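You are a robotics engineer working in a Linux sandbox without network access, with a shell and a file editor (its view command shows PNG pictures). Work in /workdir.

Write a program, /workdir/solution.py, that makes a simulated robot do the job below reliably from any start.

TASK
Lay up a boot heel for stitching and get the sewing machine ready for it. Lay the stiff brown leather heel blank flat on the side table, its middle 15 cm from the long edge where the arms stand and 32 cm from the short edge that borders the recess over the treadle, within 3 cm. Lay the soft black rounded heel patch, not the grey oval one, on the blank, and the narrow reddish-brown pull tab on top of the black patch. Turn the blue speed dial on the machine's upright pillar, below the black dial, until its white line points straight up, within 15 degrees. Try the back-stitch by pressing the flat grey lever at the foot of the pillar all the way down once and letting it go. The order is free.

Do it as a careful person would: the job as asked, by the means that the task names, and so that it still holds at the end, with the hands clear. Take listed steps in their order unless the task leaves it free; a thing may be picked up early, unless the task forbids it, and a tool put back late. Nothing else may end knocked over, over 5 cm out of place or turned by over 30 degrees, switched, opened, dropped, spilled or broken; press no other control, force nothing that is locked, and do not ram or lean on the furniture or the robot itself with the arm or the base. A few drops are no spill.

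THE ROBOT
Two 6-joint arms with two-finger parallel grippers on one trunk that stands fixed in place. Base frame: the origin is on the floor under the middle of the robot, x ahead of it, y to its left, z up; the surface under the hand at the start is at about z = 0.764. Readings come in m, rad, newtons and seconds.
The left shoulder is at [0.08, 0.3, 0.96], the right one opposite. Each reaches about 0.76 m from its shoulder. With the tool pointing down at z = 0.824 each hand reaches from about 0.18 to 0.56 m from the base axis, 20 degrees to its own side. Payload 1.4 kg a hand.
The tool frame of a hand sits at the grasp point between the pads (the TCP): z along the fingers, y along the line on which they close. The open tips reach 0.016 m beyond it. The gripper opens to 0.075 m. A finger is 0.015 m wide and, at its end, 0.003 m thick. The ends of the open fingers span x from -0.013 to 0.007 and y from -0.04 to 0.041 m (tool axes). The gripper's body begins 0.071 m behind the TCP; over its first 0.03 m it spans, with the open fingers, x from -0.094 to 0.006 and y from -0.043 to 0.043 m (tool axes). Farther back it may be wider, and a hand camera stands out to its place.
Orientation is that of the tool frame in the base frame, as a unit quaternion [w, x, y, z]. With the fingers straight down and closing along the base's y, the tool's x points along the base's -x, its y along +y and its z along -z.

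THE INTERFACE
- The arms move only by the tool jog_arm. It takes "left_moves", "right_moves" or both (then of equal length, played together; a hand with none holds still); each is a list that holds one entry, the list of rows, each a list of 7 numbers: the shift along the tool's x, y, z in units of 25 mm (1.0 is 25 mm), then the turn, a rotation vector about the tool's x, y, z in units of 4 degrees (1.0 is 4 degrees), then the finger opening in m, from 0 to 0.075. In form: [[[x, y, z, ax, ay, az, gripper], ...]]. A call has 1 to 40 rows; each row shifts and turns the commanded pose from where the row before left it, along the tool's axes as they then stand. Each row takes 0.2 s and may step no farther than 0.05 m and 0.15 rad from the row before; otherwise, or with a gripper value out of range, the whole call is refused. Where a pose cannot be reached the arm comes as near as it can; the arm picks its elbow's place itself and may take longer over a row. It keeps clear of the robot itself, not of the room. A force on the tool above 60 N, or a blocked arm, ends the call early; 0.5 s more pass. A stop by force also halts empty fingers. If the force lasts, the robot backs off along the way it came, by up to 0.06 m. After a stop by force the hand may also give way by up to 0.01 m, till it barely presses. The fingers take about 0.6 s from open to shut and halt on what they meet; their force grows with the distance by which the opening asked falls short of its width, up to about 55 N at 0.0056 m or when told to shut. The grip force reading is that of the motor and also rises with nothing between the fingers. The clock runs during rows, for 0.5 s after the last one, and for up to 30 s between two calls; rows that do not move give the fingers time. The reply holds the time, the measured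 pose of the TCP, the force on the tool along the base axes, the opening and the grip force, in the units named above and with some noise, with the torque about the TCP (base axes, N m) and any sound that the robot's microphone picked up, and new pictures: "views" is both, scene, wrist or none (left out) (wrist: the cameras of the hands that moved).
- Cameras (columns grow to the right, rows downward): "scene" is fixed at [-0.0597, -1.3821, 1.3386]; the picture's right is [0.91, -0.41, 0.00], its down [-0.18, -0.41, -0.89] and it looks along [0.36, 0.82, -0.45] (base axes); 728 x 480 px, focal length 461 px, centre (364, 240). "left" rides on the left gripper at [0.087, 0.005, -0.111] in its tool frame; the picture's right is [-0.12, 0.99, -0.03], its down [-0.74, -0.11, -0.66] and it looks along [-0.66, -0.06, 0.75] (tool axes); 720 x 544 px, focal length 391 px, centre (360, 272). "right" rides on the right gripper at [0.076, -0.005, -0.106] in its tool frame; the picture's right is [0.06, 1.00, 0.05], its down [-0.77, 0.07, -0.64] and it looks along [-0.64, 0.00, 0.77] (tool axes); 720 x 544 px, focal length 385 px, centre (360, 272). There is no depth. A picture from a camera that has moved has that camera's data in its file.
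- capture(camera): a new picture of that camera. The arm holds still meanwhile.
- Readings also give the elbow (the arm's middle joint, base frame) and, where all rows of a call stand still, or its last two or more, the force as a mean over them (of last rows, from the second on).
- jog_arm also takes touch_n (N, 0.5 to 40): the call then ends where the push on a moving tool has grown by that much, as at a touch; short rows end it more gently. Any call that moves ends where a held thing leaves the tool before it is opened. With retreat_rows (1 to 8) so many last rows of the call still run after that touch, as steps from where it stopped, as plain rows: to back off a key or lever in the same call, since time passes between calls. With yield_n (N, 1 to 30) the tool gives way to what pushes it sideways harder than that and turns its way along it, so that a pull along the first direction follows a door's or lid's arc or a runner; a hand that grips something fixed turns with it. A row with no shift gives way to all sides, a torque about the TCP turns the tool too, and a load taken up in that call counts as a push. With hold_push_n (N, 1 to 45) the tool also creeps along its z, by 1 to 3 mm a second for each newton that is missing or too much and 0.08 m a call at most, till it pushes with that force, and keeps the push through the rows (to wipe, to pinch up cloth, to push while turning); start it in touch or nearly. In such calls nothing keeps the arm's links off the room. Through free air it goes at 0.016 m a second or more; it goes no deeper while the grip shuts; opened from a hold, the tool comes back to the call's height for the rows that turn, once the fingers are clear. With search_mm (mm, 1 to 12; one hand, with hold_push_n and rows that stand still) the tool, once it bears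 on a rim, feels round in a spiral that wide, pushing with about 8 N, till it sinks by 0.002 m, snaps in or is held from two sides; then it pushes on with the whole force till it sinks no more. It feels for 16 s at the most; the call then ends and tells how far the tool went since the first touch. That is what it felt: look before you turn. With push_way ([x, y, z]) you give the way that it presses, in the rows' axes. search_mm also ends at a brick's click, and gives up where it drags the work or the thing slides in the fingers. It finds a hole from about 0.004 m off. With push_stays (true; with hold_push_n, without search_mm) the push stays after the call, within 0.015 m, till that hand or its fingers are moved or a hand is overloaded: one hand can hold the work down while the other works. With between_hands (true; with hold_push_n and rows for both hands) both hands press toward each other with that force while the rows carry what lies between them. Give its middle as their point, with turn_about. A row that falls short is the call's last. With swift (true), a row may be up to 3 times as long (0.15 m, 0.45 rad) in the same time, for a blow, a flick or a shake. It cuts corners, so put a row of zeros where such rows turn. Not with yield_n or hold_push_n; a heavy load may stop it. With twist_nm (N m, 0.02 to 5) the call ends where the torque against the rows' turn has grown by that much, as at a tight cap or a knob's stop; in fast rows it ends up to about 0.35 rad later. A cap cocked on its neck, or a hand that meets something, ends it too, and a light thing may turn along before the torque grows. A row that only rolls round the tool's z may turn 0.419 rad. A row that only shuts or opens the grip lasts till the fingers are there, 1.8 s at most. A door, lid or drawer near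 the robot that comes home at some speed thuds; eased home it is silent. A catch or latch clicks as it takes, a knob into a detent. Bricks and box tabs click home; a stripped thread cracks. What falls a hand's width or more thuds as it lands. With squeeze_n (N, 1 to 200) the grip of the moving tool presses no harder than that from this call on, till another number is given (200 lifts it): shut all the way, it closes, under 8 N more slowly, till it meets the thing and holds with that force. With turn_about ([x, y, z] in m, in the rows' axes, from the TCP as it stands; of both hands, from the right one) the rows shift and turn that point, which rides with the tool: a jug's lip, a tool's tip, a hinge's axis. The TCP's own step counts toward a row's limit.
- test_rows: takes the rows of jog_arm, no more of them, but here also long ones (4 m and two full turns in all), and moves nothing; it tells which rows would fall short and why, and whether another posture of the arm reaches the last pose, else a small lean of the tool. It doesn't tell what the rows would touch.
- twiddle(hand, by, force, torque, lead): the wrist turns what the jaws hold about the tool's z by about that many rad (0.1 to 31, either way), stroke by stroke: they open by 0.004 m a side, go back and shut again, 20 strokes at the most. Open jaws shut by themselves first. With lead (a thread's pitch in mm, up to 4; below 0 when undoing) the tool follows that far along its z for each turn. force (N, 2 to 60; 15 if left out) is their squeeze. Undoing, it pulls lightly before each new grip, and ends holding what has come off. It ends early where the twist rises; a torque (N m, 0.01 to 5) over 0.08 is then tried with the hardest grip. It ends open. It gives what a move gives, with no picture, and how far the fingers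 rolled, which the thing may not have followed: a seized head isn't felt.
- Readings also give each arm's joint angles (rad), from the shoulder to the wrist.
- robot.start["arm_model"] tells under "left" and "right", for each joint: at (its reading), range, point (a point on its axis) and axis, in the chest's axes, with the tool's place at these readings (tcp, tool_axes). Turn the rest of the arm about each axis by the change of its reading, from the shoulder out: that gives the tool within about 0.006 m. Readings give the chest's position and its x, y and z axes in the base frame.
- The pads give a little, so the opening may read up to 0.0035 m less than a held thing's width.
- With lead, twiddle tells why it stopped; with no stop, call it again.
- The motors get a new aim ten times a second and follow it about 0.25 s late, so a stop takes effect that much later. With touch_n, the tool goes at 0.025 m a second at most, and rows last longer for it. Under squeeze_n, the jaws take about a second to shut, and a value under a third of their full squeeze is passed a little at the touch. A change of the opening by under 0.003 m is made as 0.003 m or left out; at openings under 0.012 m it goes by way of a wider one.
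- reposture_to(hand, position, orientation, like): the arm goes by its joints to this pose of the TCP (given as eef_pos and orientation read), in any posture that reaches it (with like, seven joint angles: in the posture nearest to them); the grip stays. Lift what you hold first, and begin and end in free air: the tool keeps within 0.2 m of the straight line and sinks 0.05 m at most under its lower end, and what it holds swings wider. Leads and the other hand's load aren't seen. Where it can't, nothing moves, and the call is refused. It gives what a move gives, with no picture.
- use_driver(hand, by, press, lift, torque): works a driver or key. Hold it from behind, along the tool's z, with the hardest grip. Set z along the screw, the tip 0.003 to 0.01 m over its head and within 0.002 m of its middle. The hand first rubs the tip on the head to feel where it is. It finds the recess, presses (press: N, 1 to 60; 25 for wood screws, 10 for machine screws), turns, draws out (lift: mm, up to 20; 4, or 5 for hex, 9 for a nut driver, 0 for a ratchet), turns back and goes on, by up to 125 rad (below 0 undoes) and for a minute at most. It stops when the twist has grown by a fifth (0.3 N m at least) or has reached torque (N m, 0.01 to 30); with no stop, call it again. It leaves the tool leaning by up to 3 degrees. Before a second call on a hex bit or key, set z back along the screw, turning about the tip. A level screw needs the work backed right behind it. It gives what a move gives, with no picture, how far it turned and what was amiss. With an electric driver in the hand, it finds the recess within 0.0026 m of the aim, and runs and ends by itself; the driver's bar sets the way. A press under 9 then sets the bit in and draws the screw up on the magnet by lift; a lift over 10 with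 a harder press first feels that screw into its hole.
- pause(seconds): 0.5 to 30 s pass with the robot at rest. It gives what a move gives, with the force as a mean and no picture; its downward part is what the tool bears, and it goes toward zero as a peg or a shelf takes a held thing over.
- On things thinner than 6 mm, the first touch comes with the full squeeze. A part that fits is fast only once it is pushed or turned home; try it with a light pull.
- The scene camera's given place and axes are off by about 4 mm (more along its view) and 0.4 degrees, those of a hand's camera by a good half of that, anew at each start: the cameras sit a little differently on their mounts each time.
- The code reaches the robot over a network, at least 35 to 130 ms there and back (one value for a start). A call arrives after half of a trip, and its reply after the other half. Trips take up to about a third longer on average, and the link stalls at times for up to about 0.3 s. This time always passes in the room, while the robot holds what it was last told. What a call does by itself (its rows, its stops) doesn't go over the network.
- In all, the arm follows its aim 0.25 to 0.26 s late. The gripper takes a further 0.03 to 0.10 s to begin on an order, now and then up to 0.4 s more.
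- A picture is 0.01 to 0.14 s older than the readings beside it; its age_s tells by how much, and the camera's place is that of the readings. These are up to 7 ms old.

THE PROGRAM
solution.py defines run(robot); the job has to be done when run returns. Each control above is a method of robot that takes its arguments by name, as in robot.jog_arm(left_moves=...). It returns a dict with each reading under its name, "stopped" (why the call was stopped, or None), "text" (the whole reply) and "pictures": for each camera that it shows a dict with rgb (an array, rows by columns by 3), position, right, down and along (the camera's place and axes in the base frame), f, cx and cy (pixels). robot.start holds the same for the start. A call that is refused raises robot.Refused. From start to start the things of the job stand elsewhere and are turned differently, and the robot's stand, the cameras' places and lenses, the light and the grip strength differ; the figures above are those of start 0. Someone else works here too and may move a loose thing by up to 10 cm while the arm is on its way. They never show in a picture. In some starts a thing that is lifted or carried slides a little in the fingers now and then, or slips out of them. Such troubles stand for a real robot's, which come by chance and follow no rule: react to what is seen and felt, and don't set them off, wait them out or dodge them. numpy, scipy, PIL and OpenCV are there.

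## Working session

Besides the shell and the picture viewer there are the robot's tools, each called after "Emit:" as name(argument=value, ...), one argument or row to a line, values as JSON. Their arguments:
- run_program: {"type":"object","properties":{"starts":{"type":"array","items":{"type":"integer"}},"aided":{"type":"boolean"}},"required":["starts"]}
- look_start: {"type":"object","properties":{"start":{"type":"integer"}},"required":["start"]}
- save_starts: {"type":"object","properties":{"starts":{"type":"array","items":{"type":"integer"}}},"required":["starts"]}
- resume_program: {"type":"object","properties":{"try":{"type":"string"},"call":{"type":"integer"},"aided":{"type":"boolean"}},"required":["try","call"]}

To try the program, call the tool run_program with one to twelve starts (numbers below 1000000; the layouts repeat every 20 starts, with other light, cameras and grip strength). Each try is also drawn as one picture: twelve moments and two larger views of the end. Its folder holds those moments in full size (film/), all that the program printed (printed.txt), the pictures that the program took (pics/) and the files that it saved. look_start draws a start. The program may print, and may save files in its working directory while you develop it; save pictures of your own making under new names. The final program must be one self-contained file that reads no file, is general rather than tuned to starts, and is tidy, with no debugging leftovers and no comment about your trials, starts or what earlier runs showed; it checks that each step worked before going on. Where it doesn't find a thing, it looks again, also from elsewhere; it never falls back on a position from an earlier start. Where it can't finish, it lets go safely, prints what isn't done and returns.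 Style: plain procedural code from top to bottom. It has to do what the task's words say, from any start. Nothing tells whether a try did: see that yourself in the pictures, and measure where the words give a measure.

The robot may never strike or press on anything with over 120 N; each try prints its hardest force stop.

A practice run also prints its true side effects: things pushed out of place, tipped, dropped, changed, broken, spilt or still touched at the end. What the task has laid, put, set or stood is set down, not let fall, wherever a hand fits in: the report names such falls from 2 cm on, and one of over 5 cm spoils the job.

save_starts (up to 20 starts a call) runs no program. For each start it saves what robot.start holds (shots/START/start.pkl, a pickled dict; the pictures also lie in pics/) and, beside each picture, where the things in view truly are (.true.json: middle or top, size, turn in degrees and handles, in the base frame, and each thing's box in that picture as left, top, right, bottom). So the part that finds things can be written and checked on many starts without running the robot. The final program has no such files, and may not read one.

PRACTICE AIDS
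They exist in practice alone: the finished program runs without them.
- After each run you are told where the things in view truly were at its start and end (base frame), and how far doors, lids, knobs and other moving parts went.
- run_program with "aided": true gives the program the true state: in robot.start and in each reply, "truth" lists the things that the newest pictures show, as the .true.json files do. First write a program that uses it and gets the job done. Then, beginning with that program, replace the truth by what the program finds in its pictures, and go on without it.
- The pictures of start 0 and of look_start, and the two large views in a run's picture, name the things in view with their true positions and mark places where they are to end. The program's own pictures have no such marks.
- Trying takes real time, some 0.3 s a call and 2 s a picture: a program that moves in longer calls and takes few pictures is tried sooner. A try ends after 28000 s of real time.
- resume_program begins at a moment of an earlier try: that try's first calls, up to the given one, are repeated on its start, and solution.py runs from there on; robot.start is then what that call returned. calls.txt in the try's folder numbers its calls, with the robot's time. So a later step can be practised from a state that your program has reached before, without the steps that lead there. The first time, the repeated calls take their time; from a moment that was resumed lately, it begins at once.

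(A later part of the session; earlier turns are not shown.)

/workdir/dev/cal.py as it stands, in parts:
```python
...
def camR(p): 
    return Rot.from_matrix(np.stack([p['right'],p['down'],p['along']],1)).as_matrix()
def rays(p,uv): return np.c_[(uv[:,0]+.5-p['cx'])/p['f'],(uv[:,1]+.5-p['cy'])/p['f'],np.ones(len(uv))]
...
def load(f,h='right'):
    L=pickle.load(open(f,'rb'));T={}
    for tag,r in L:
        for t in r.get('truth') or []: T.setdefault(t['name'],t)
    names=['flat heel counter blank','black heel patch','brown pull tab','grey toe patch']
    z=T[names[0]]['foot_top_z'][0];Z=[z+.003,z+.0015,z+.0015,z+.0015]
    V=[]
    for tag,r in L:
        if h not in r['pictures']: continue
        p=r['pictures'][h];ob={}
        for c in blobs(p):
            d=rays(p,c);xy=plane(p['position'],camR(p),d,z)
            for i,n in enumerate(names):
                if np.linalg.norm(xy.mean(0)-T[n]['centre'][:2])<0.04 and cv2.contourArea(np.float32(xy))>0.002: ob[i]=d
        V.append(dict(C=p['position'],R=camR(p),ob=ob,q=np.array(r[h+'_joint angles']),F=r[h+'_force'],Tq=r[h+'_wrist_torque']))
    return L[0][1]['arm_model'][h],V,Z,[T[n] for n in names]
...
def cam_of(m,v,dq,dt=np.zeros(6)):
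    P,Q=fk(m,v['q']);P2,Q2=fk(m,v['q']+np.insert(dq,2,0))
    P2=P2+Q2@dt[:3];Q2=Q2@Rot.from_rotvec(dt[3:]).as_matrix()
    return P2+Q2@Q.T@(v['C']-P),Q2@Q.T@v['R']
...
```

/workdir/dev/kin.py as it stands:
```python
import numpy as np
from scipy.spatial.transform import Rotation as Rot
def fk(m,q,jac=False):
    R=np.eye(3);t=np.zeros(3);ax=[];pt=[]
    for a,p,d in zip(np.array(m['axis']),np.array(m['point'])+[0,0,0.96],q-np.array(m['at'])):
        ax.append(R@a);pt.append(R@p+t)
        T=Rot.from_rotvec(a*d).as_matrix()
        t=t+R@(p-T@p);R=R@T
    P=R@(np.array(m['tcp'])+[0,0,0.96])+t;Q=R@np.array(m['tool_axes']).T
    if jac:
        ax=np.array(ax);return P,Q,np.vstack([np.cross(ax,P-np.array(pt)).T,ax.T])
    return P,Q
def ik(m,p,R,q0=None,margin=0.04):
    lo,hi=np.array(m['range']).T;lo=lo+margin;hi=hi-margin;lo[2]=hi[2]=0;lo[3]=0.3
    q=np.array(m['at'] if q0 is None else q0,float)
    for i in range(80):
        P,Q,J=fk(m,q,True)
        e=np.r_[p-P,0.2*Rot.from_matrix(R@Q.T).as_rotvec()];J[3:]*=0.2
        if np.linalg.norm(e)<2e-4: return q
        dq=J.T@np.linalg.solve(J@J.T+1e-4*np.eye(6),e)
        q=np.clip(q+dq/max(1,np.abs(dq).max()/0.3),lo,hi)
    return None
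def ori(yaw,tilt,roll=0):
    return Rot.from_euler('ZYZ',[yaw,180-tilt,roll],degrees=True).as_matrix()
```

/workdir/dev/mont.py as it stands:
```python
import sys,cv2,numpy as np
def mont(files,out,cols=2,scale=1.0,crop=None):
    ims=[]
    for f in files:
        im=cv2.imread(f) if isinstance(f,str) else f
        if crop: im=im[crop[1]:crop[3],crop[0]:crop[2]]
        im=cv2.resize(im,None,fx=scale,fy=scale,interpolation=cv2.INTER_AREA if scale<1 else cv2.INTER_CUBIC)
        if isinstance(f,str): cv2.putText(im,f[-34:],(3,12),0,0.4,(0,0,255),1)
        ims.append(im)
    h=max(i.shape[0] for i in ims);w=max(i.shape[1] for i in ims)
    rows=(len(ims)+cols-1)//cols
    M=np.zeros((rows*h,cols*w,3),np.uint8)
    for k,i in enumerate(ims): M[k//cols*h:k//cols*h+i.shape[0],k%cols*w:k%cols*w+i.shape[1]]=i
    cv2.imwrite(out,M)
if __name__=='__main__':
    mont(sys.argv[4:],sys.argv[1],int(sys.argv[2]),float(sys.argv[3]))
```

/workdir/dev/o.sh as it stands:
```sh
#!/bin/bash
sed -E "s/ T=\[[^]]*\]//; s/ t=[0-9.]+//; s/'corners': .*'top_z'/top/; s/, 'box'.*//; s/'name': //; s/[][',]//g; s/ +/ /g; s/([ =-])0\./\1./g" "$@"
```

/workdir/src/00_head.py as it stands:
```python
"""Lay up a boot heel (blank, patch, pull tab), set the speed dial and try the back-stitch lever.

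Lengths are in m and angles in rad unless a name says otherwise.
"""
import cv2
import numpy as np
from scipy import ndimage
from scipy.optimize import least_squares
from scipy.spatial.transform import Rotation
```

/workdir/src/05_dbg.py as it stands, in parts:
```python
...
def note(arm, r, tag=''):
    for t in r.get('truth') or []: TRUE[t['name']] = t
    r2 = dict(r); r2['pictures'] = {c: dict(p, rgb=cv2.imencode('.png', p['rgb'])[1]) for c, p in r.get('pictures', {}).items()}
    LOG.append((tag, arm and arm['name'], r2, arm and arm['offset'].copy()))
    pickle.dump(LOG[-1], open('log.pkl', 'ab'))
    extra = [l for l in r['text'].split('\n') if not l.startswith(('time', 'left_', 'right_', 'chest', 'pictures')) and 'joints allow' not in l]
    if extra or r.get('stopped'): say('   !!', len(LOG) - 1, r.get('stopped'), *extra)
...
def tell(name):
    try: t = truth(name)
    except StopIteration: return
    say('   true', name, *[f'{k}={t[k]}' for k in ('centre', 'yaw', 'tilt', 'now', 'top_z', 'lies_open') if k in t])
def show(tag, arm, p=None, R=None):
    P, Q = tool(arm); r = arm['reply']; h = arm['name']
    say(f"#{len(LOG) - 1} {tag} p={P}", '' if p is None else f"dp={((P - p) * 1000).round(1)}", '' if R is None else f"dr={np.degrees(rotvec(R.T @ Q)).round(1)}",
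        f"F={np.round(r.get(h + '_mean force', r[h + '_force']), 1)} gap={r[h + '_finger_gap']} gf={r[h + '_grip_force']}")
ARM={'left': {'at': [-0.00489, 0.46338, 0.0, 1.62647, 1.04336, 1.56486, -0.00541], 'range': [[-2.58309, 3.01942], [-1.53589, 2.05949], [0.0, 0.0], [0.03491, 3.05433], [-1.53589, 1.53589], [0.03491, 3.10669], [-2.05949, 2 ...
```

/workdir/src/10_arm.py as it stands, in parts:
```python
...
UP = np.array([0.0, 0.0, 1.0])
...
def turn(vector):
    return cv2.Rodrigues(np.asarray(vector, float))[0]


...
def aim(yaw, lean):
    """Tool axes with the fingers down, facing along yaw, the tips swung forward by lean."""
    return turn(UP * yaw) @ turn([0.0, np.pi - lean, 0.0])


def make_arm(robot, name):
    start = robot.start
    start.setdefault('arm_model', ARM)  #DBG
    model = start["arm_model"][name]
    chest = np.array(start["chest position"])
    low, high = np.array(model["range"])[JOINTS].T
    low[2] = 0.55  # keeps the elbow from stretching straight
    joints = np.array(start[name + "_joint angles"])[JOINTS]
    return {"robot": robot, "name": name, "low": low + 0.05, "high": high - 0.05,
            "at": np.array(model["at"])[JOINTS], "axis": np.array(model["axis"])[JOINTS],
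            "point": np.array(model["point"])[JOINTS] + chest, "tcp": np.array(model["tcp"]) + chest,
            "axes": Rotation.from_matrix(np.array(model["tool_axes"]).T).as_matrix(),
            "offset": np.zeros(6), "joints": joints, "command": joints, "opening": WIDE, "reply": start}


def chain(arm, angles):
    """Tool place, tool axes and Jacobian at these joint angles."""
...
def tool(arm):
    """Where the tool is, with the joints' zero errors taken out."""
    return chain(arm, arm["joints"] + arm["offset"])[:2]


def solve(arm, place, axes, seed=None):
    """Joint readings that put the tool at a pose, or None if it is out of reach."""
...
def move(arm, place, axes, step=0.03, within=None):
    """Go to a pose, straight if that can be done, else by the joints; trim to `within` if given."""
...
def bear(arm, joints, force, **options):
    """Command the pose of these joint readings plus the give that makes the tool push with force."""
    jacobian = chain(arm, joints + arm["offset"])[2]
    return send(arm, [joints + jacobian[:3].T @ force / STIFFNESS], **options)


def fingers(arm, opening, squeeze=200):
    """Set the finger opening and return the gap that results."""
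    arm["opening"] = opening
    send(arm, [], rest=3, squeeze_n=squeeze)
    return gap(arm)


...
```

```bash
cd /workdir; cat > dev/lg.py <<'E'
import pickle,cv2,sys,numpy as np
sys.path.insert(0,'/workdir/dev')
from mont import mont
def load(run):
    f=open(run+'/log.pkl','rb');L=[]
    while True:
        try: L.append(pickle.load(f))
        except EOFError: break
    return L
def pics(L):
    for i,(tag,name,r,off) in enumerate(L):
        for c,p in r['pictures'].items():
            yield i,c,dict(p,rgb=cv2.imdecode(p['rgb'],1)),r,off
if __name__=='__main__':
    run,cols,scale=sys.argv[1],int(sys.argv[2]),float(sys.argv[3]);sel=sys.argv[4:]
    ims=[]
    for i,c,p,r,off in pics(load(run)):
        ok=not sel or any((int(s.split('-')[0])<=i<=int(s.split('-')[-1])) for s in sel)
        if ok:
            im=p['rgb'][...,::-1].copy();cv2.putText(im,f'{i}',(5,int(16/scale)),0,0.6/scale,(0,0,255),int(1/scale)+1);ims.append(im)
    mont(ims,'/tmp/m.png',cols,scale)
E
dev/o.sh runs/007_start2/out.txt | cut -c1-200; python3 dev/lg.py runs/007_start2 4 0.5 6-29 64-90
```

```text
every row is in reach
 6. 150. .
#1 hover p=.5257 .0528 .8276 dp=-.3 -.2 -.4 dr=-.2 .3 -.1 F=-11. -9.6 -.7 gap=.0749 gf=.0
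#3 trim p=.5235 .0507 .7961 dp=-2.5 -2.3 -6.9 dr= .2 .5 -.2 F=1.7 1.3 .1 gap=.0749 gf=.0
#4 trim p=.5263 .0531 .805 dp=.3 .1 2. dr=-. .1 -.1 F=-13.1 -10.3 .9 gap=.0749 gf=.0
#5 trim p=.5232 .052 .7977 dp=-2.8 -1. -5.3 dr= .2 .5 -.3 F=12.5 9.6 -1.1 gap=.0749 gf=.2
#6 low p=.5263 .0509 .8038 dp= .3 -2.1 .8 dr=.1 .2 .2 F= 6.1 7. -2.5 gap=.0749 gf=.1
 !! 7 None taken
#8 down p=.5251 .053 .7885 dp=-.9 -. -1.5 dr= .2 .3 -.4 F=-1.3 -1.4 1.4 gap=.0749 gf=.0
#9 down p=.5263 .0521 .7872 dp= .3 -.9 6.2 dr=.1 . .2 F=8.6 6.6 4.7 gap=.0749 gf=.0
#10 bear p=.5245 .0524 .7859 dp=-1.5 -.6 -1.2 dr=-.2 .2 .2 F=-2.5 -2.7 4.3 gap=.0749 gf=.0
 !! 11 None taken
 true black heel centre=.526 .053 .769 top_z=.769 lies_open=1.0
#12 grip p=.5231 .0555 .7859 dp=-2.9 2.5 -1.3 dr=-.6 .2 .2 F=.7 .8 5.6 gap=.0086 gf=25.9
 !! 13 None taken
 true black heel centre=.524 .054 .783 top_z=.796 lies_open=.54
#15 lift p=.5263 .0531 .8396 dp=.3 .1 1.6 dr=-.1 -.1 .1 F=4.2 4.1 1. gap=.0083 gf=26.6
 !! 16 None taken
 true black heel centre=.525 .054 .834 top_z=.848 lies_open=.51
#17 carry p= .3658 -.0712 .8378 dp=-.2 -.2 -.2 dr=-.1 .1 . F= 3.6 3.5 -1.1 gap=.0083 gf=26.8
 !! 18 None taken
 true black heel centre=.367 -.072 .835 top_z=.849 lies_open=.48
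#19 set p= .3655 -.0724 .8061 dp=-.5 -1.4 -1.9 dr= .2 .5 -. F=-.3 -.9 1.6 gap=.0083 gf=27.0
 !! 20 None taken
 true black heel centre=.367 -.072 .803 top_z=.817 lies_open=.48
#21 trim p= .3638 -.0718 .7924 dp=-2.2 -.8 -2.6 dr= .2 .6 -.1 F=-1.3 -2.2 1.9 gap=.0083 gf=26.6
#22 trim p= .367 -.0727 .7937 dp= 1. -1.7 -1.3 dr=.2 .1 .2 F= 2.1 2.5 -2.5 gap=.0083 gf=26.2
#23 trim p= .3647 -.0724 .7942 dp=-1.3 -1.4 -.8 dr= .4 .3 -.2 F=-.3 -1.1 -2.9 gap=.0083 gf=26.8
#24 set p= .3654 -.0706 .7946 dp=-.6 .4 -.4 dr=-.1 .2 -.1 F= 2.6 1.8 -1.8 gap=.0083 gf=26.1
 !! 25 None taken
 true black heel centre=.367 -.071 .791 top_z=.805 lies_open=.5
 !! 27 None taken
 true black heel centre=.367 -.071 .79 top_z=.799 lies_open=.86
#28 open p= .3654 -.0705 .7946 F= 2. 1.7 -1.9 gap=.0745 gf=.0
 !! 29 None taken
 true black heel centre=.368 -.071 .774 top_z=.774 lies_open=1.0
#30 up p= .3683 -.072 .8483 dp= 2.3 -1. .3 dr=.3 . .2 F=-.5 .3 -2.8 gap=.0745 gf=.0
#31 look p= .3151 -.072 .868 dp=-.9 -1. -. dr= .3 .3 -.1 F=-6.9 -4.5 .2 gap=.0745 gf=.0
 !! 32 None taken
 true black heel centre=.368 -.071 .774 top_z=.774 lies_open=1.0
 true blank centre=.366 -.071 .77 yaw=6.0 tilt=0
 6. 165. .
#33 hover p= .5584 -.1574 .8275 dp= .4 -2.4 -.5 dr= . .2 -.3 F=-8.2 -1.8 -1.1 gap=.0745 gf=.0
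#35 trim p= .5579 -.1551 .8031 dp=-.1 -.1 .1 dr= .2 .2 -. F=-1.7 -.5 1.7 gap=.0446 gf=.1
#35 low p= .5579 -.1551 .8031 dp=-.1 -.1 .1 dr= .2 .2 -. F=-1.7 -.5 1.7 gap=.0446 gf=.1
 !! 36 None taken
#37 down p= .5569 -.1556 .7886 dp=-1.1 -.6 -1.4 dr=-. .4 .1 F=-7.3 -1.9 .6 gap=.0446 gf=.1
#38 down p= .5562 -.1549 .784 dp=-1.8 .1 3. dr=-. .5 -.1 F=-2.8 -1.6 3.7 gap=.0446 gf=.0
#39 bear p= .5556 -.1551 .7835 dp=-2.4 -.1 -.5 dr= . .7 -.1 F=-1.6 -.6 6.4 gap=.0446 gf=.0
 !! 40 None taken
 true pull tab centre=.558 -.155 .769 top_z=.769 lies_open=1.0
#41 grip p= .5554 -.1538 .783 dp=-2.6 1.2 -1. dr=-.3 .9 .1 F=-2.9 -.8 5.6 gap=.0101 gf=25.0
 !! 42 None taken
 true pull tab centre=.558 -.153 .773 top_z=.78 lies_open=.93
#44 lift p= .557 -.1564 .8336 dp=-1. -1.4 -4.4 dr= .1 .2 -.3 F= 3.9 1.4 -1.6 gap=.0101 gf=25.3
 !! 45 None taken
 true pull tab centre=.558 -.155 .818 top_z=.828 lies_open=.9
#46 carry p= .3655 -.0705 .8367 dp=-.5 .5 -1.3 dr= .2 .3 -.1 F= 4.7 3.3 -.3 gap=.0101 gf=25.3
 !! 47 None taken
 true pull tab centre=.368 -.071 .82 top_z=.831 lies_open=.85
#48 set p= .3625 -.0732 .8063 dp=-3.5 -2.2 -1.7 dr= . .6 -.1 F=-1.9 -1.2 2.6 gap=.0101 gf=25.5
 !! 49 None taken
 true pull tab centre=.366 -.072 .791 top_z=.801 lies_open=.89
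#50 trim p= .3639 -.0719 .7939 dp=-2.1 -.9 -1.1 dr=.2 .5 . F=1.9 2.7 .1 gap=.0101 gf=25.8
#51 trim p= .3658 -.0719 .794 dp=-.2 -.9 -1. dr= .2 .1 -.4 F=-1.1 -.4 -1.9 gap=.0101 gf=25.3
#51 set p= .3658 -.0719 .794 dp=-.2 -.9 -1. dr= .2 .1 -.4 F=-1.1 -.4 -1.9 gap=.0101 gf=25.3
 !! 52 None taken
 true pull tab centre=.368 -.071 .78 top_z=.789 lies_open=.96
 !! 54 None taken
 true pull tab centre=.369 -.071 .78 top_z=.786 lies_open=1.0
#55 open p= .3662 -.0717 .7942 F= .5 .9 -1.9 gap=.0454 gf=.0
 !! 56 None taken
 true pull tab centre=.369 -.071 .775 top_z=.776 lies_open=1.0
#57 up p= .3646 -.0715 .8473 dp=-1.4 -.5 -.7 dr=-.1 .2 -.1 F=-.6 -.5 -2.9 gap=.0454 gf=.1
#58 look p= .3136 -.0722 .8671 dp=-2.4 -1.2 -.9 dr= .3 .7 -. F=-4.8 -4.1 -.8 gap=.0454 gf=.1
 !! 59 None taken
 true pull tab centre=.369 -.071 .775 top_z=.776 lies_open=1.0
 true blank centre=.366 -.071 .77 yaw=6.0 tilt=0
dict_keys(stopped text taken truth pictures) taken
0.3332 -.4011 .9179 68.2
#61 v p=.4449 .272 .9429 dp= .3 1. -1.1 dr= .2 .2 -.2 F= 3. .8 -.2 gap=.0749 gf=.1
 !! 62 None taken
#63 v p=.489 .2271 .9437 dp=-.6 1.7 -.3 dr=-.2 .2 -.3 F= 1.7 -.7 2.2 gap=.0749 gf=.1
 !! 64 None taken
#65 trim p=.5581 .2347 .9416 dp=-1.2 1.9 -2.4 dr=-. .5 .3 F=-4.9 .1 1.5 gap=.0749 gf=.1
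#66 trim p=.5583 .2342 .9419 dp=-.9 1.4 -2.1 dr=-.2 .1 -.1 F=-5.4 .6 3.5 gap=.0749 gf=.1
#67 trim p=.5597 .2317 .9449 dp= .5 -1.1 .9 dr= .3 -.2 -.2 F= 1. -1. -3.3 gap=.0749 gf=.1
#67 v p=.5597 .2317 .9449 dp= .5 -1.1 .9 dr= .3 -.2 -.2 F= 1. -1. -3.3 gap=.0749 gf=.1
 !! 68 None taken
#69 v p=.4907 .2263 .943 dp= 1.1 .8 -1. dr=-.1 -.4 -.2 F=-1. . -2.9 gap=.0749 gf=.1
#70 v p=.4737 .3245 .9507 dp= 1.1 .7 -.3 dr= .1 .1 -. F=-9.3 -1. -3.6 gap=.0749 gf=.0
 !! 71 None taken
#72 v p=.4988 .3569 .9206 dp=-.4 .1 -.4 dr=.3 .1 .1 F= 7.3 -.4 . gap=.0749 gf=.0
 !! 73 None taken
#75 trim p=.5385 .36 .8847 dp= 1.4 -.7 -1.3 dr= . .1 -.3 F=-7.8 -1. -.4 gap=.0 gf=.1
#76 trim p=.539 .3608 .8854 dp= 2. .1 -.6 dr= .1 . -.2 F= 2. .2 -1. gap=.0 gf=.0
#77 trim p=.5358 .3611 .8838 dp=-1.3 .3 -2.2 dr=-.1 .3 .2 F= 4.1 .4 -.1 gap=.0 gf=.1
#78 v p=.5367 .3613 .8872 dp=-.3 .6 1.2 dr= . -. -.3 F= . . -2.2 gap=.0 gf=.1
 !! 79 None taken
 !! 80 None taken
```

View /tmp/m.png

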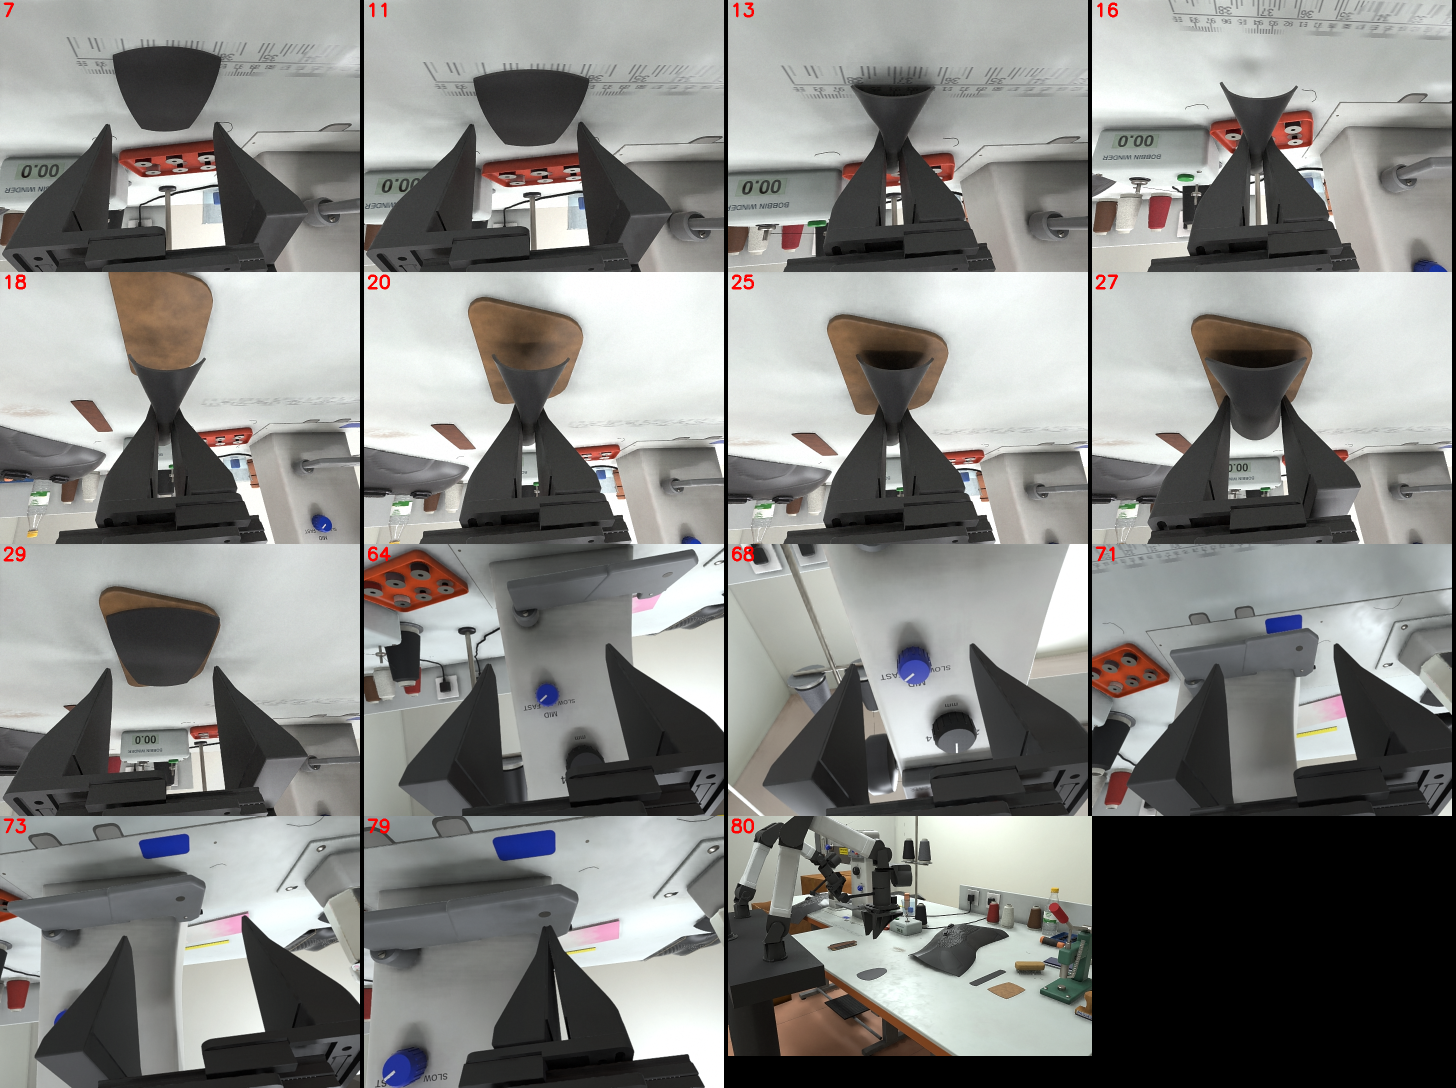

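```bash
cd /workdir
python3 dev/lg.py runs/007_start2 2 1 62 64 71 73
```

```text
(no output)
```

View /tmp/m.png

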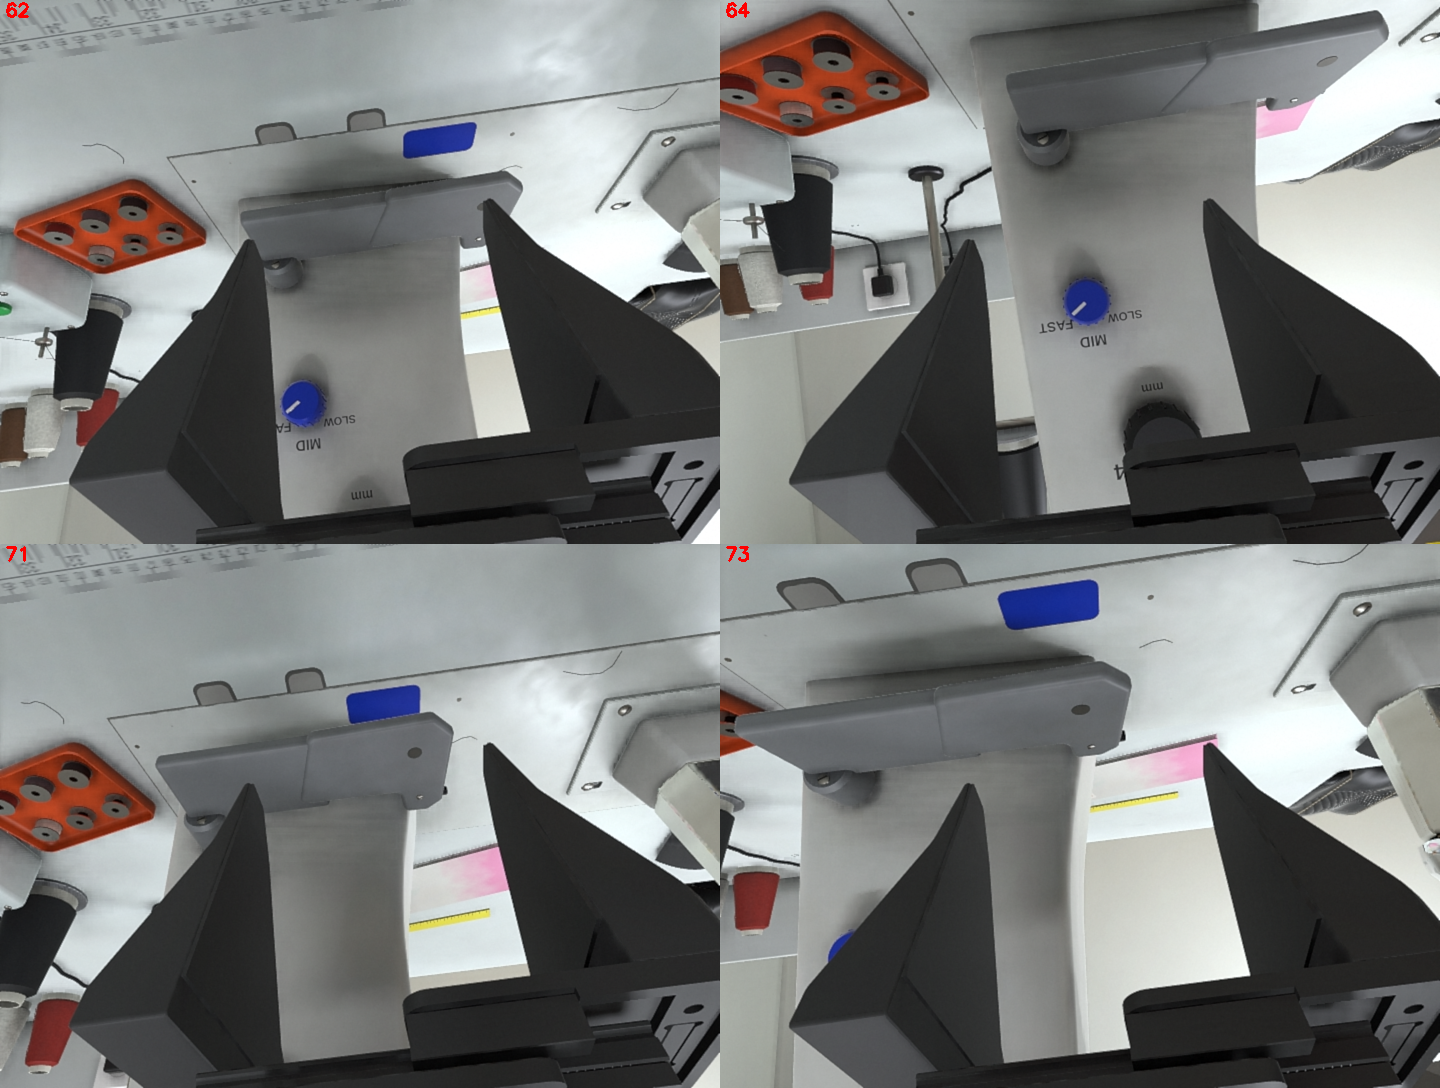

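```bash
cd /workdir; cat > /tmp/d.py <<'E'
import sys;sys.path.insert(0,'dev')
from cal import *
import lg
np.set_printoptions(precision=4,suppress=True)
L=lg.load('runs/007_start2');m=L[0][2]['arm_model']['left']
V={}
for i,c,p,r,off in lg.pics(L):
    if c=='left' and i>0: V[i]=dict(C=p['position'],R=camR(p),q=np.array(L[i-1][2]['left_joint angles']),p=p)
O={62:(0,0),64:(720,0),71:(0,544),73:(720,544),68:(0,0),79:(0,0)}
obs={'hole':{64:(1327,61),71:(414,752),73:(1080,709),79:(364,166)},
'screw':{62:(479,239),64:(1294,99),71:(420,797),73:(1091,747)},
'front right':{62:(241,212),64:(1007,75),71:(156,758),73:(735,716)},
'front left':{62:(506,171),64:(1380,11),71:(435,712),73:(1102,661)},
'chamfer':{62:(522,188),64:(1389,34),71:(453,731),73:(1131,680)},
'step front':{62:(385,200),64:(1207,53),71:(308,741),73:(936,695)},
'step back':{62:(369,247),64:(1165,112),71:(302,800),73:(942,755)},
'tab back':{62:(462,249),64:(1268,111),71:(407,810),73:(1080,757)},
'dial face':{62:(299,403),64:(1085,302),68:(366,252)},
'bedcorner':{62:(168,157),71:(108,718)},
'sticker a':{62:(403,132),71:(346,693),73:(997,593)},
'sticker b':{62:(476,122),71:(420,685),73:(1099,580)},
'bed dot':{62:(512,134),71:(459,700),73:(1150,597)},
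'bolt':{62:(667,142),71:(625,710),73:(1361,608)},
'bobbin':{62:(133,213),64:(832,54),71:(72,777)},
'bobbin2':{62:(59,239),64:(738,97)},
'plug':{64:(882,282)},
}
obs={k:v for k,v in obs.items() if len(v)>1}
def tri(x):
    cams={i:cam_of(m,v,x) for i,v in V.items()};res=[];X={}
    for k,o in obs.items():
        A=0;b=0;Rr=[]
        for i,uv in o.items():
            d=cams[i][1]@rays(V[i]['p'],np.array([uv])-O[i])[0];d/=np.linalg.norm(d);M=np.eye(3)-np.outer(d,d);A=A+M;b=b+M@cams[i][0];Rr.append((cams[i][0],M))
        X[k]=np.linalg.solve(A,b);res+=[M@(X[k]-c) for c,M in Rr]
    return X,np.concatenate(res)*1000
T=ori(6.0,180);o=np.array([0.6,0.227,0.768])
def F(x):
    X,r=tri(x);return np.r_[r,x*20,(T.T@(X['dial face']-o)-[0,0.0105,0.175])[1:]*1000,(X['bedcorner'][2]-.768)*1000,(X['bed dot'][2]-.768)*1000,(T.T@(X['sticker a']-X['sticker b']))[0]*1000]
s=least_squares(F,np.zeros(6));X,r=tri(s.x);print(np.degrees(s.x),r.std())
for k in X: print(k,T.T@(X[k]-o))
cv2.imwrite('/tmp/m.png',np.hstack([cv2.resize(V[68]['p']['rgb'][170:330,290:450,::-1],None,fx=3,fy=3,interpolation=cv2.INTER_CUBIC),cv2.resize(V[64]['p']['rgb'][262:342,325:405,::-1],None,fx=6,fy=6,interpolation=cv2.INTER_CUBIC)]))
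c=cam_of(m,V[64],s.x);print('mm per px at dial in 64',(c[1].T@(X['dial face']-c[0]))[2]/V[64]['p']['f']*1000)
E
python3 /tmp/d.py
```

```text
[0.156  0.0352 0.1408 4.5289 1.2339 3.0987] 0.8371303017175294
hole [-0.0601  0.142   0.0788]
screw [-0.0196  0.1452  0.0815]
front right [-0.0758 -0.0059  0.0723]
front left [-0.0819  0.1534  0.0744]
chamfer [-0.0696  0.1645  0.0781]
step front [-0.0753  0.0818  0.0764]
step back [-0.0337  0.0692  0.0828]
tab back [-0.004   0.1371  0.0792]
dial face [-0.0099  0.0108  0.1748]
bedcorner [-0.056  -0.0667 -0.0012]
sticker a [-0.0499  0.1054  0.0017]
sticker b [-0.0467  0.1595 -0.0005]
bed dot [-0.0311  0.1884  0.0017]
bolt [-0.0025  0.3199  0.0066]
bobbin [-0.0145 -0.1146  0.0085]
bobbin2 [ 0.0121 -0.194   0.0059]
mm per px at dial in 64 0.5713867567576838
```

View /tmp/m.png

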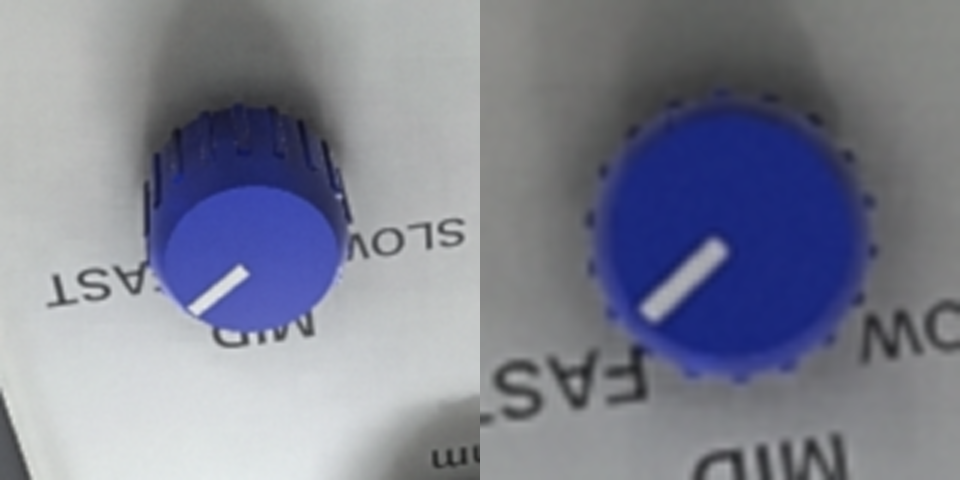

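```bash
cd /workdir
cat > dev/views.py <<'E'
import sys,pickle,json;sys.path.insert(0,'/workdir/dev')
exec(open('/workdir/src/00_head.py').read()+open('/workdir/src/10_arm.py').read().replace("    start.setdefault('arm_model', ARM)  #DBG\n",""))
np.set_printoptions(precision=2,suppress=True,linewidth=200)
class Rb: pass
LAY=[]
for s in range(20):
    d={}
    for c in ['scene','left','right']:
        for t in json.load(open(f'/workdir/shots/{s}/pics/000_{c}.true.json'))['things']: d.setdefault(t['name'],t)
    st=pickle.load(open(f'/workdir/shots/{s}/start.pkl','rb'));rb=Rb();rb.start=st
    lv=np.array(d['reverse lever']['pivot']); g=np.array(d['grey toe patch']['centre'])
    a=np.arctan2(*(lv-g)[[1,0]])-np.arctan2(0.587,0.318)+np.radians(0.3);T=turn(UP*a);o=lv-[0,0,.078]
    box=lambda c,l,w:np.array([c+T@[i*l/2,j*w/2,0] for i in(-1,1) for j in (-1,1)])
    P=[box(np.array(d[n]['centre']),l,w) for n,l,w in(('flat heel counter blank',.11,.06),('black heel patch',.09,.055),('brown pull tab',.128,.027),('grey toe patch',.1,.06))]
    if (T.T@(d['flat heel counter blank']['centre']-o))[0]<-0.355: P[0]=P[0]+10
    cams={}
    for h in('left','right'):
        A=make_arm(rb,h);p,R=tool(A);q=st['pictures'][h]
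        cams[h]=(R.T@(q['position']-p),R.T@np.stack([q['right'],q['down'],q['along']],1),q['f'])
    LAY.append((P,cams,o,T))
def proj(C,R,f,X):
    d=(X-C)@R;return np.c_[360+f*d[:,0]/d[:,2],272+f*d[:,1]/d[:,2]],d[:,2]
def visible(cam,uv,z):
    tips,_=proj(*cam,np.array([[0,-.04,.016],[0,.04,.016]]))
    u,v=uv.T
    ok=(z>0)&(u>8)&(u<712)&(v>8)&(v<tips[:,1].mean()+170)
    ok&=~((v>tips[0,1]-15)&(u<tips[0,0]+15)&(u>tips[0,0]-15-1.05*(v-tips[0,1])))
    ok&=~((v>tips[1,1]-15)&(u>tips[1,0]-15)&(u<tips[1,0]+15+1.05*(v-tips[1,1])))
    return ok
def pose_of(x): return np.array(x[:3]),aim(*np.radians(x[3:5]))@turn([np.radians(x[5]),0,0])
if __name__=='__main__':
  rng=np.random.default_rng(0)
  for h in('right','left'):
    A=make_arm(rb,h);sg=1 if h=='right' else -1;cand=[]
    while len(cand)<700:
        x=np.r_[np.round([rng.uniform(.26,.48),rng.uniform(-.42,.02) if sg>0 else rng.uniform(-.1,.3),rng.uniform(.88,1.05)],2),5*np.round(np.array([sg*rng.uniform(-70,150),rng.uniform(-30,30),rng.uniform(-30,30)])/5)]
        p,R=pose_of(x);pts=p+np.array([[0,0,0],[.1,0,-.12],[-.1,.05,-.08],[-.1,-.05,-.08],[-.13,0,-.2],[-.04,0,-.28]])@R.T
        if pts[:,0].min()<.22 or pts[:,0].max()>.51 or pts[:,2].min()<.88: continue
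        q=solve(A,p,R)
        if q is None or (q-A['low']).min()<.05 or (A['high']-q).min()<.05: continue
        Fs=[chain(A,q+dq)[:2] for dq in np.vstack([np.zeros(6),1e-4*np.eye(6)])]
        I=[];cnt=0;E=[]
        for P,cams,o,T in LAY:
            c,Rc,f=cams[h];CC=[(p+R@c,R@Rc,f) for p,R in Fs];J=[]
            for k,X in enumerate(P):
                uv,z=proj(*CC[0],np.vstack([X,X.mean(0)]))
                if not visible(cams[h],uv,z).all(): continue
                cnt+=1;uv=uv[:4];j=np.zeros((8,39))
                for i in range(6): j[:,i]=(proj(*CC[i+1],X)[0]-uv).ravel()/1e-4
                j[:,6]=(proj(*CC[0],X+[0,0,1e-4])[0]-uv).ravel()/1e-4
                for a in range(2):
                    dd=(proj(*CC[0],X+1e-4*np.eye(3)[a])[0]-uv)/1e-4
                    for n in range(4): j[2*n:2*n+2,7+8*k+2*n+a]=dd[n]
                J.append(j)
            if J:
                J=np.vstack(J);N=np.eye(len(J))*1.0+np.radians(.15)**2*J[:,:6]@J[:,:6].T;I.append(J.T@np.linalg.solve(N,J))
            else: I.append(np.zeros((39,39)))
        if cnt>=16: cand.append((x,np.array(I,np.float32),cnt,q))
    I0=np.tile(np.diag(np.r_[1/np.radians([.01 if sg>0 else 2,2,2,3,3,3])**2,1/(.01 if sg>0 else .002)**2,np.ones(32)/(1 if sg>0 else .003**2)]),(20,1,1))
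    Js=np.vstack([chain(A,solve(A,np.array(p),aim(0,l)))[2]*np.array([300,300,300,57,30,30])[:,None] for p,l in(([.33,-.1*sg,.78],0),([.52,-.05*sg,.78],.5))])
    def cost(I):
        C=np.linalg.inv(I)[:,:6,:6];return np.mean(np.trace(Js@C@Js.T,axis1=1,axis2=2))
    sel=[]
    for n in range(6 if sg>0 else 4): sel.append(min(range(len(cand)),key=lambda i:cost(I0+sum(cand[k][1] for k in sel+[i])) if sel else -cand[i][2]))
    for n in range(len(sel)):
        rest=sel[:n]+sel[n+1:];B=I0+sum(cand[k][1].astype(float) for k in rest);sel[n]=min(range(len(cand)),key=lambda i:cost(B+cand[i][1]))
    for i in sel: print(h,cand[i][0],cand[i][2],cand[i][3])
    C=np.linalg.inv(I0+sum(cand[k][1].astype(float) for k in sel));sd=np.sqrt(np.diagonal(C,axis1=1,axis2=2)[:,:7])*[*[57.3]*6,1000];print(sd.mean(0),sd.max(0))
E
time python3 dev/views.py
```

```text
right [ 0.44 -0.36  0.96 75.   25.   -0.  ] 45 [-0.24  0.43  1.37  1.33  1.13 -1.54]
right [  0.38  -0.06   0.92 -20.    30.    10.  ] 36 [0.77 0.51 1.43 1.13 2.12 1.15]
right [ 0.43 -0.38  0.9  95.   10.   30.  ] 34 [-0.24  0.05  2.21  0.43  1.26 -1.78]
right [  0.46  -0.21   1.03  85.   -10.    15.  ] 36 [ 0.43  0.48  1.09  1.42  1.85 -1.1 ]
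right [  0.37  -0.23   0.89 -25.    25.   -20.  ] 31 [ 0.11 -0.08  2.34  0.34  1.49  0.49]
right [ 0.41 -0.16  1.02 -0.   10.   -5.  ] 37 [0.33 0.42 1.14 1.39 1.54 0.33]
[0.01 0.57 0.71 0.51 0.17 0.44 3.05] [0.01 0.69 0.77 0.64 0.23 0.56 3.99]
left [   0.36    0.3     1.03 -110.     25.    -25.  ] 68 [-0.19 -0.14  1.81  1.28  0.99 -1.95]
left [ 0.38 -0.08  0.89  5.   30.    5.  ] 35 [0.93 0.67 1.3  0.79 1.96 0.92]
left [  0.39  -0.09   0.94 -45.    30.    20.  ] 42 [ 0.75  0.66  1.19  0.79  1.21 -0.03]
left [ 0.41  0.08  0.89 -5.   25.   25.  ] 40 [0.42 0.29 1.95 0.36 1.29 0.31]
[0.18 0.35 0.63 0.54 0.19 0.27 1.88] [0.22 0.41 0.75 0.62 0.22 0.33 1.91]
real	0m40.147s
user	0m40.123s
sys	0m0.148s
```

```bash
cd /workdir; sed -i "s/'chest', 'pictures'))/'chest', 'pictures', 'taken'))/" src/05_dbg.py; tail -3 runs/007_start2/calls.txt; cat > dev/e5.py <<'E'
def snap(arm,name=None):
    r=arm['robot'].capture(camera=arm['name']);note(arm,r,'snap')
    if name: tell(name)
    return r
def run(robot):
    note(None,robot.start,'start')
    L=make_arm(robot,'left');L['opening']=0.0
    L['offset']=np.radians([.16,.04,.14,3.5,1.2,3.1])
    yaw=np.radians(6);T=turn(UP*yaw);o=np.array([0.6,0.227,0.768])
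    def mv(tag,arm,p,R,**kw): move(arm,p,R,**kw);show(tag,arm,p,R)
    R=aim(yaw,0.6);p=o+T@[-0.043,0.135,0.082]-R@[0,0,0.016]
    mv('over',L,p+0.015*UP,R);snap(L,'reverse')
    mv('touch',L,p-0.003*UP,R,step=0.003);snap(L,'reverse')
    for F in (4,6,8,10,12,14,16,19,22,26):
        p[2]=tool(L)[0][2]-0.003
        bear(L,solve(L,p,R),-F*UP,rest=2);show(f'F{F}',L,p,R);snap(L,'reverse')
    bear(L,solve(L,p,R),-8*UP)
    mv('up',L,p+0.06*UP,R,step=0.008);snap(L,'reverse')
    d=o+T@[0,0.0105,0.175]
    mv('v',L,d+T@[-0.12,0.05,0.0],aim(yaw,0.9));fingers(L,0.05)
    R=aim(yaw,1.45);ax=T[:,0]
    mv('v',L,d+T@[-0.06,0.0,0.0],R);snap(L)
    R1=turn(ax*0.48)@R
    mv('v',L,d+T@[-0.03,0.0,0.0],R1);snap(L)
    mv('in',L,d+T@[-0.003,0.0,0.0],R1,step=0.006);snap(L,'speed')
    fingers(L,0,20);show('grip',L);snap(L,'speed')
    mv('turn',L,d+T@[-0.003,0.0,0.0],turn(-ax*0.48)@R,step=0.008);snap(L,'speed')
    fingers(L,0.05);snap(L,'speed')
    mv('out',L,d+T@[-0.06,0.0,0.0],turn(-ax*0.48)@R,step=0.01);snap(L,'speed')
E
cat src/00_head.py src/05_dbg.py src/10_arm.py dev/e5.py > solution.py
```

```text
79 89.5 s jog_arm
80 89.5 s capture
81 89.7 s capture
```

Emit:
resume_program(
  try="007_start2",
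  call=79,
  aided=true,
)

```text
start 2: the program ran to its end; ended at 131 s after 43 calls; force stops 0; side effects: none; picture: runs/008_start2/film.png
truly, at the start (base frame, m): speed dial middle [0.609, 0.238, 0.944], turned to 55.0 degrees (shut -60.0, open 60.0); reverse lever middle [0.569, 0.291, 0.845], turned to -0.0 degrees (shut 0.0, open 14.0); flat heel counter blank middle [0.366, -0.071, 0.77], turned 6.0 degrees; front of the side table top [0.379, -0.505, 0.768], turned -84.0 degrees; black heel patch middle [0.526, 0.053, 0.769], its own corners [[0.48, 0.078, 0.769], [0.486, 0.019, 0.769], [0.571, 0.036, 0.769], [0.567, 0.079, 0.769]], 100% lying open; brown pull tab middle [0.558, -0.155, 0.769], its own corners [[0.494, -0.148, 0.769], [0.497, -0.175, 0.769], [0.622, -0.161, 0.769], [0.619, -0.135, 0.769]], 100% lying open; grey toe patch middle [0.342, -0.389, 0.769], its own corners [[0.293, -0.364, 0.769], [0.306, -0.43, 0.769], [0.388, -0.403, 0.769], [0.379, -0.359, 0.769]], 100% lying open; stitch length dial middle [0.605, 0.268, 1.028], turned to 0.0 degrees (shut -60.0, open 60.0); boot buckle middle [0.715, -0.32, 0.831], turned -48.0 degrees; grey bobbin middle [0.63, 0.076, 0.777], turned -70.0 degrees; red bobbin dish middle [0.65, 0.083, 0.775], turned -70.0 degrees; knee lifter middle [0.546, 0.35, 0.568], turned to -0.0 degrees (shut 0.0, open 14.0); empty bobbin middle [0.669, 0.09, 0.777], turned -70.0 degrees; hook cover middle [0.615, 0.593, 0.934], turned to -0.0 degrees (shut 0.0, open 120.0); blue pre-tension knob middle [0.559, 0.517, 1.136], turned to 0.0 degrees (shut -90.0, open 90.0); winder spindle middle [0.69, -0.075, 0.83], turned to 0.0 degrees (shut 0.0, open 360.0)
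truly, at the end (base frame, m): speed dial middle [0.609, 0.238, 0.944], turned to 7.9 degrees (shut -60.0, open 60.0); reverse lever middle [0.569, 0.291, 0.845], turned to -0.0 degrees (shut 0.0, open 14.0); flat heel counter blank middle [0.366, -0.071, 0.77], turned 6.0 degrees; front of the side table top [0.379, -0.505, 0.768], turned -84.0 degrees; black heel patch middle [0.37, -0.07, 0.774], its own corners [[0.324, -0.045, 0.773], [0.33, -0.104, 0.773], [0.416, -0.087, 0.773], [0.411, -0.044, 0.773]], 100% lying open; brown pull tab middle [0.369, -0.071, 0.775], its own corners [[0.305, -0.065, 0.775], [0.309, -0.092, 0.775], [0.433, -0.077, 0.775], [0.43, -0.051, 0.775]], 100% lying open; stitch length dial middle [0.605, 0.268, 1.028], turned to 0.0 degrees (shut -60.0, open 60.0); grey toe patch middle [0.342, -0.389, 0.769], its own corners [[0.293, -0.364, 0.769], [0.306, -0.43, 0.769], [0.388, -0.403, 0.769], [0.379, -0.359, 0.769]], 100% lying open; back-tack key middle [0.592, 0.262, 1.128], slid to -0.0 (shut 0.0, open 0.002); handwheel middle [0.674, 0.171, 1.144], turned to 0.0 degrees (shut 0.0, open 360.0); red bobbin dish middle [0.65, 0.083, 0.775], turned -70.0 degrees; red bobbin middle [0.643, 0.04, 0.777], turned -70.0 degrees; white bobbin middle [0.683, 0.055, 0.777], turned -70.0 degrees; green winder key middle [0.672, -0.017, 0.828], slid to -0.0 (shut 0.0, open 0.002); mint spares box middle [0.816, 0.276, 0.809], turned -67.0 degrees; blue pre-tension knob middle [0.559, 0.517, 1.136], turned to 0.0 degrees (shut -90.0, open 90.0)
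truly, parts that move: speed dial turns from -60 (shut) to 60 (open) degrees: 55 at the start, 7.9 to 55.4 on the way, 7.9 at the end; reverse lever turns from 0 (shut) to 14 (open) degrees: -0 at the start, -0 to 14 on the way, -0 at the end; stitch length dial turns from -60 (shut) to 60 (open) degrees: 0 at the start, 0 to 0 on the way, 0 at the end; knee lifter turns from 0 (shut) to 14 (open) degrees: -0 at the start, -0 to -0 on the way, -0 at the end; hook cover turns from 0 (shut) to 120 (open) degrees: -0 at the start, -0 to -0 on the way, -0 at the end; blue pre-tension knob turns from -90 (shut) to 90 (open) degrees: 0 at the start, 0 to 0 on the way, 0 at the end; winder spindle turns from 0 (shut) to 360 (open) degrees: 0 at the start, 0 to 0 on the way, 0 at the end; green winder key slides from 0 (shut) to 2 (open) mm: -0 at the start, -0 to -0 on the way, -0 at the end
```

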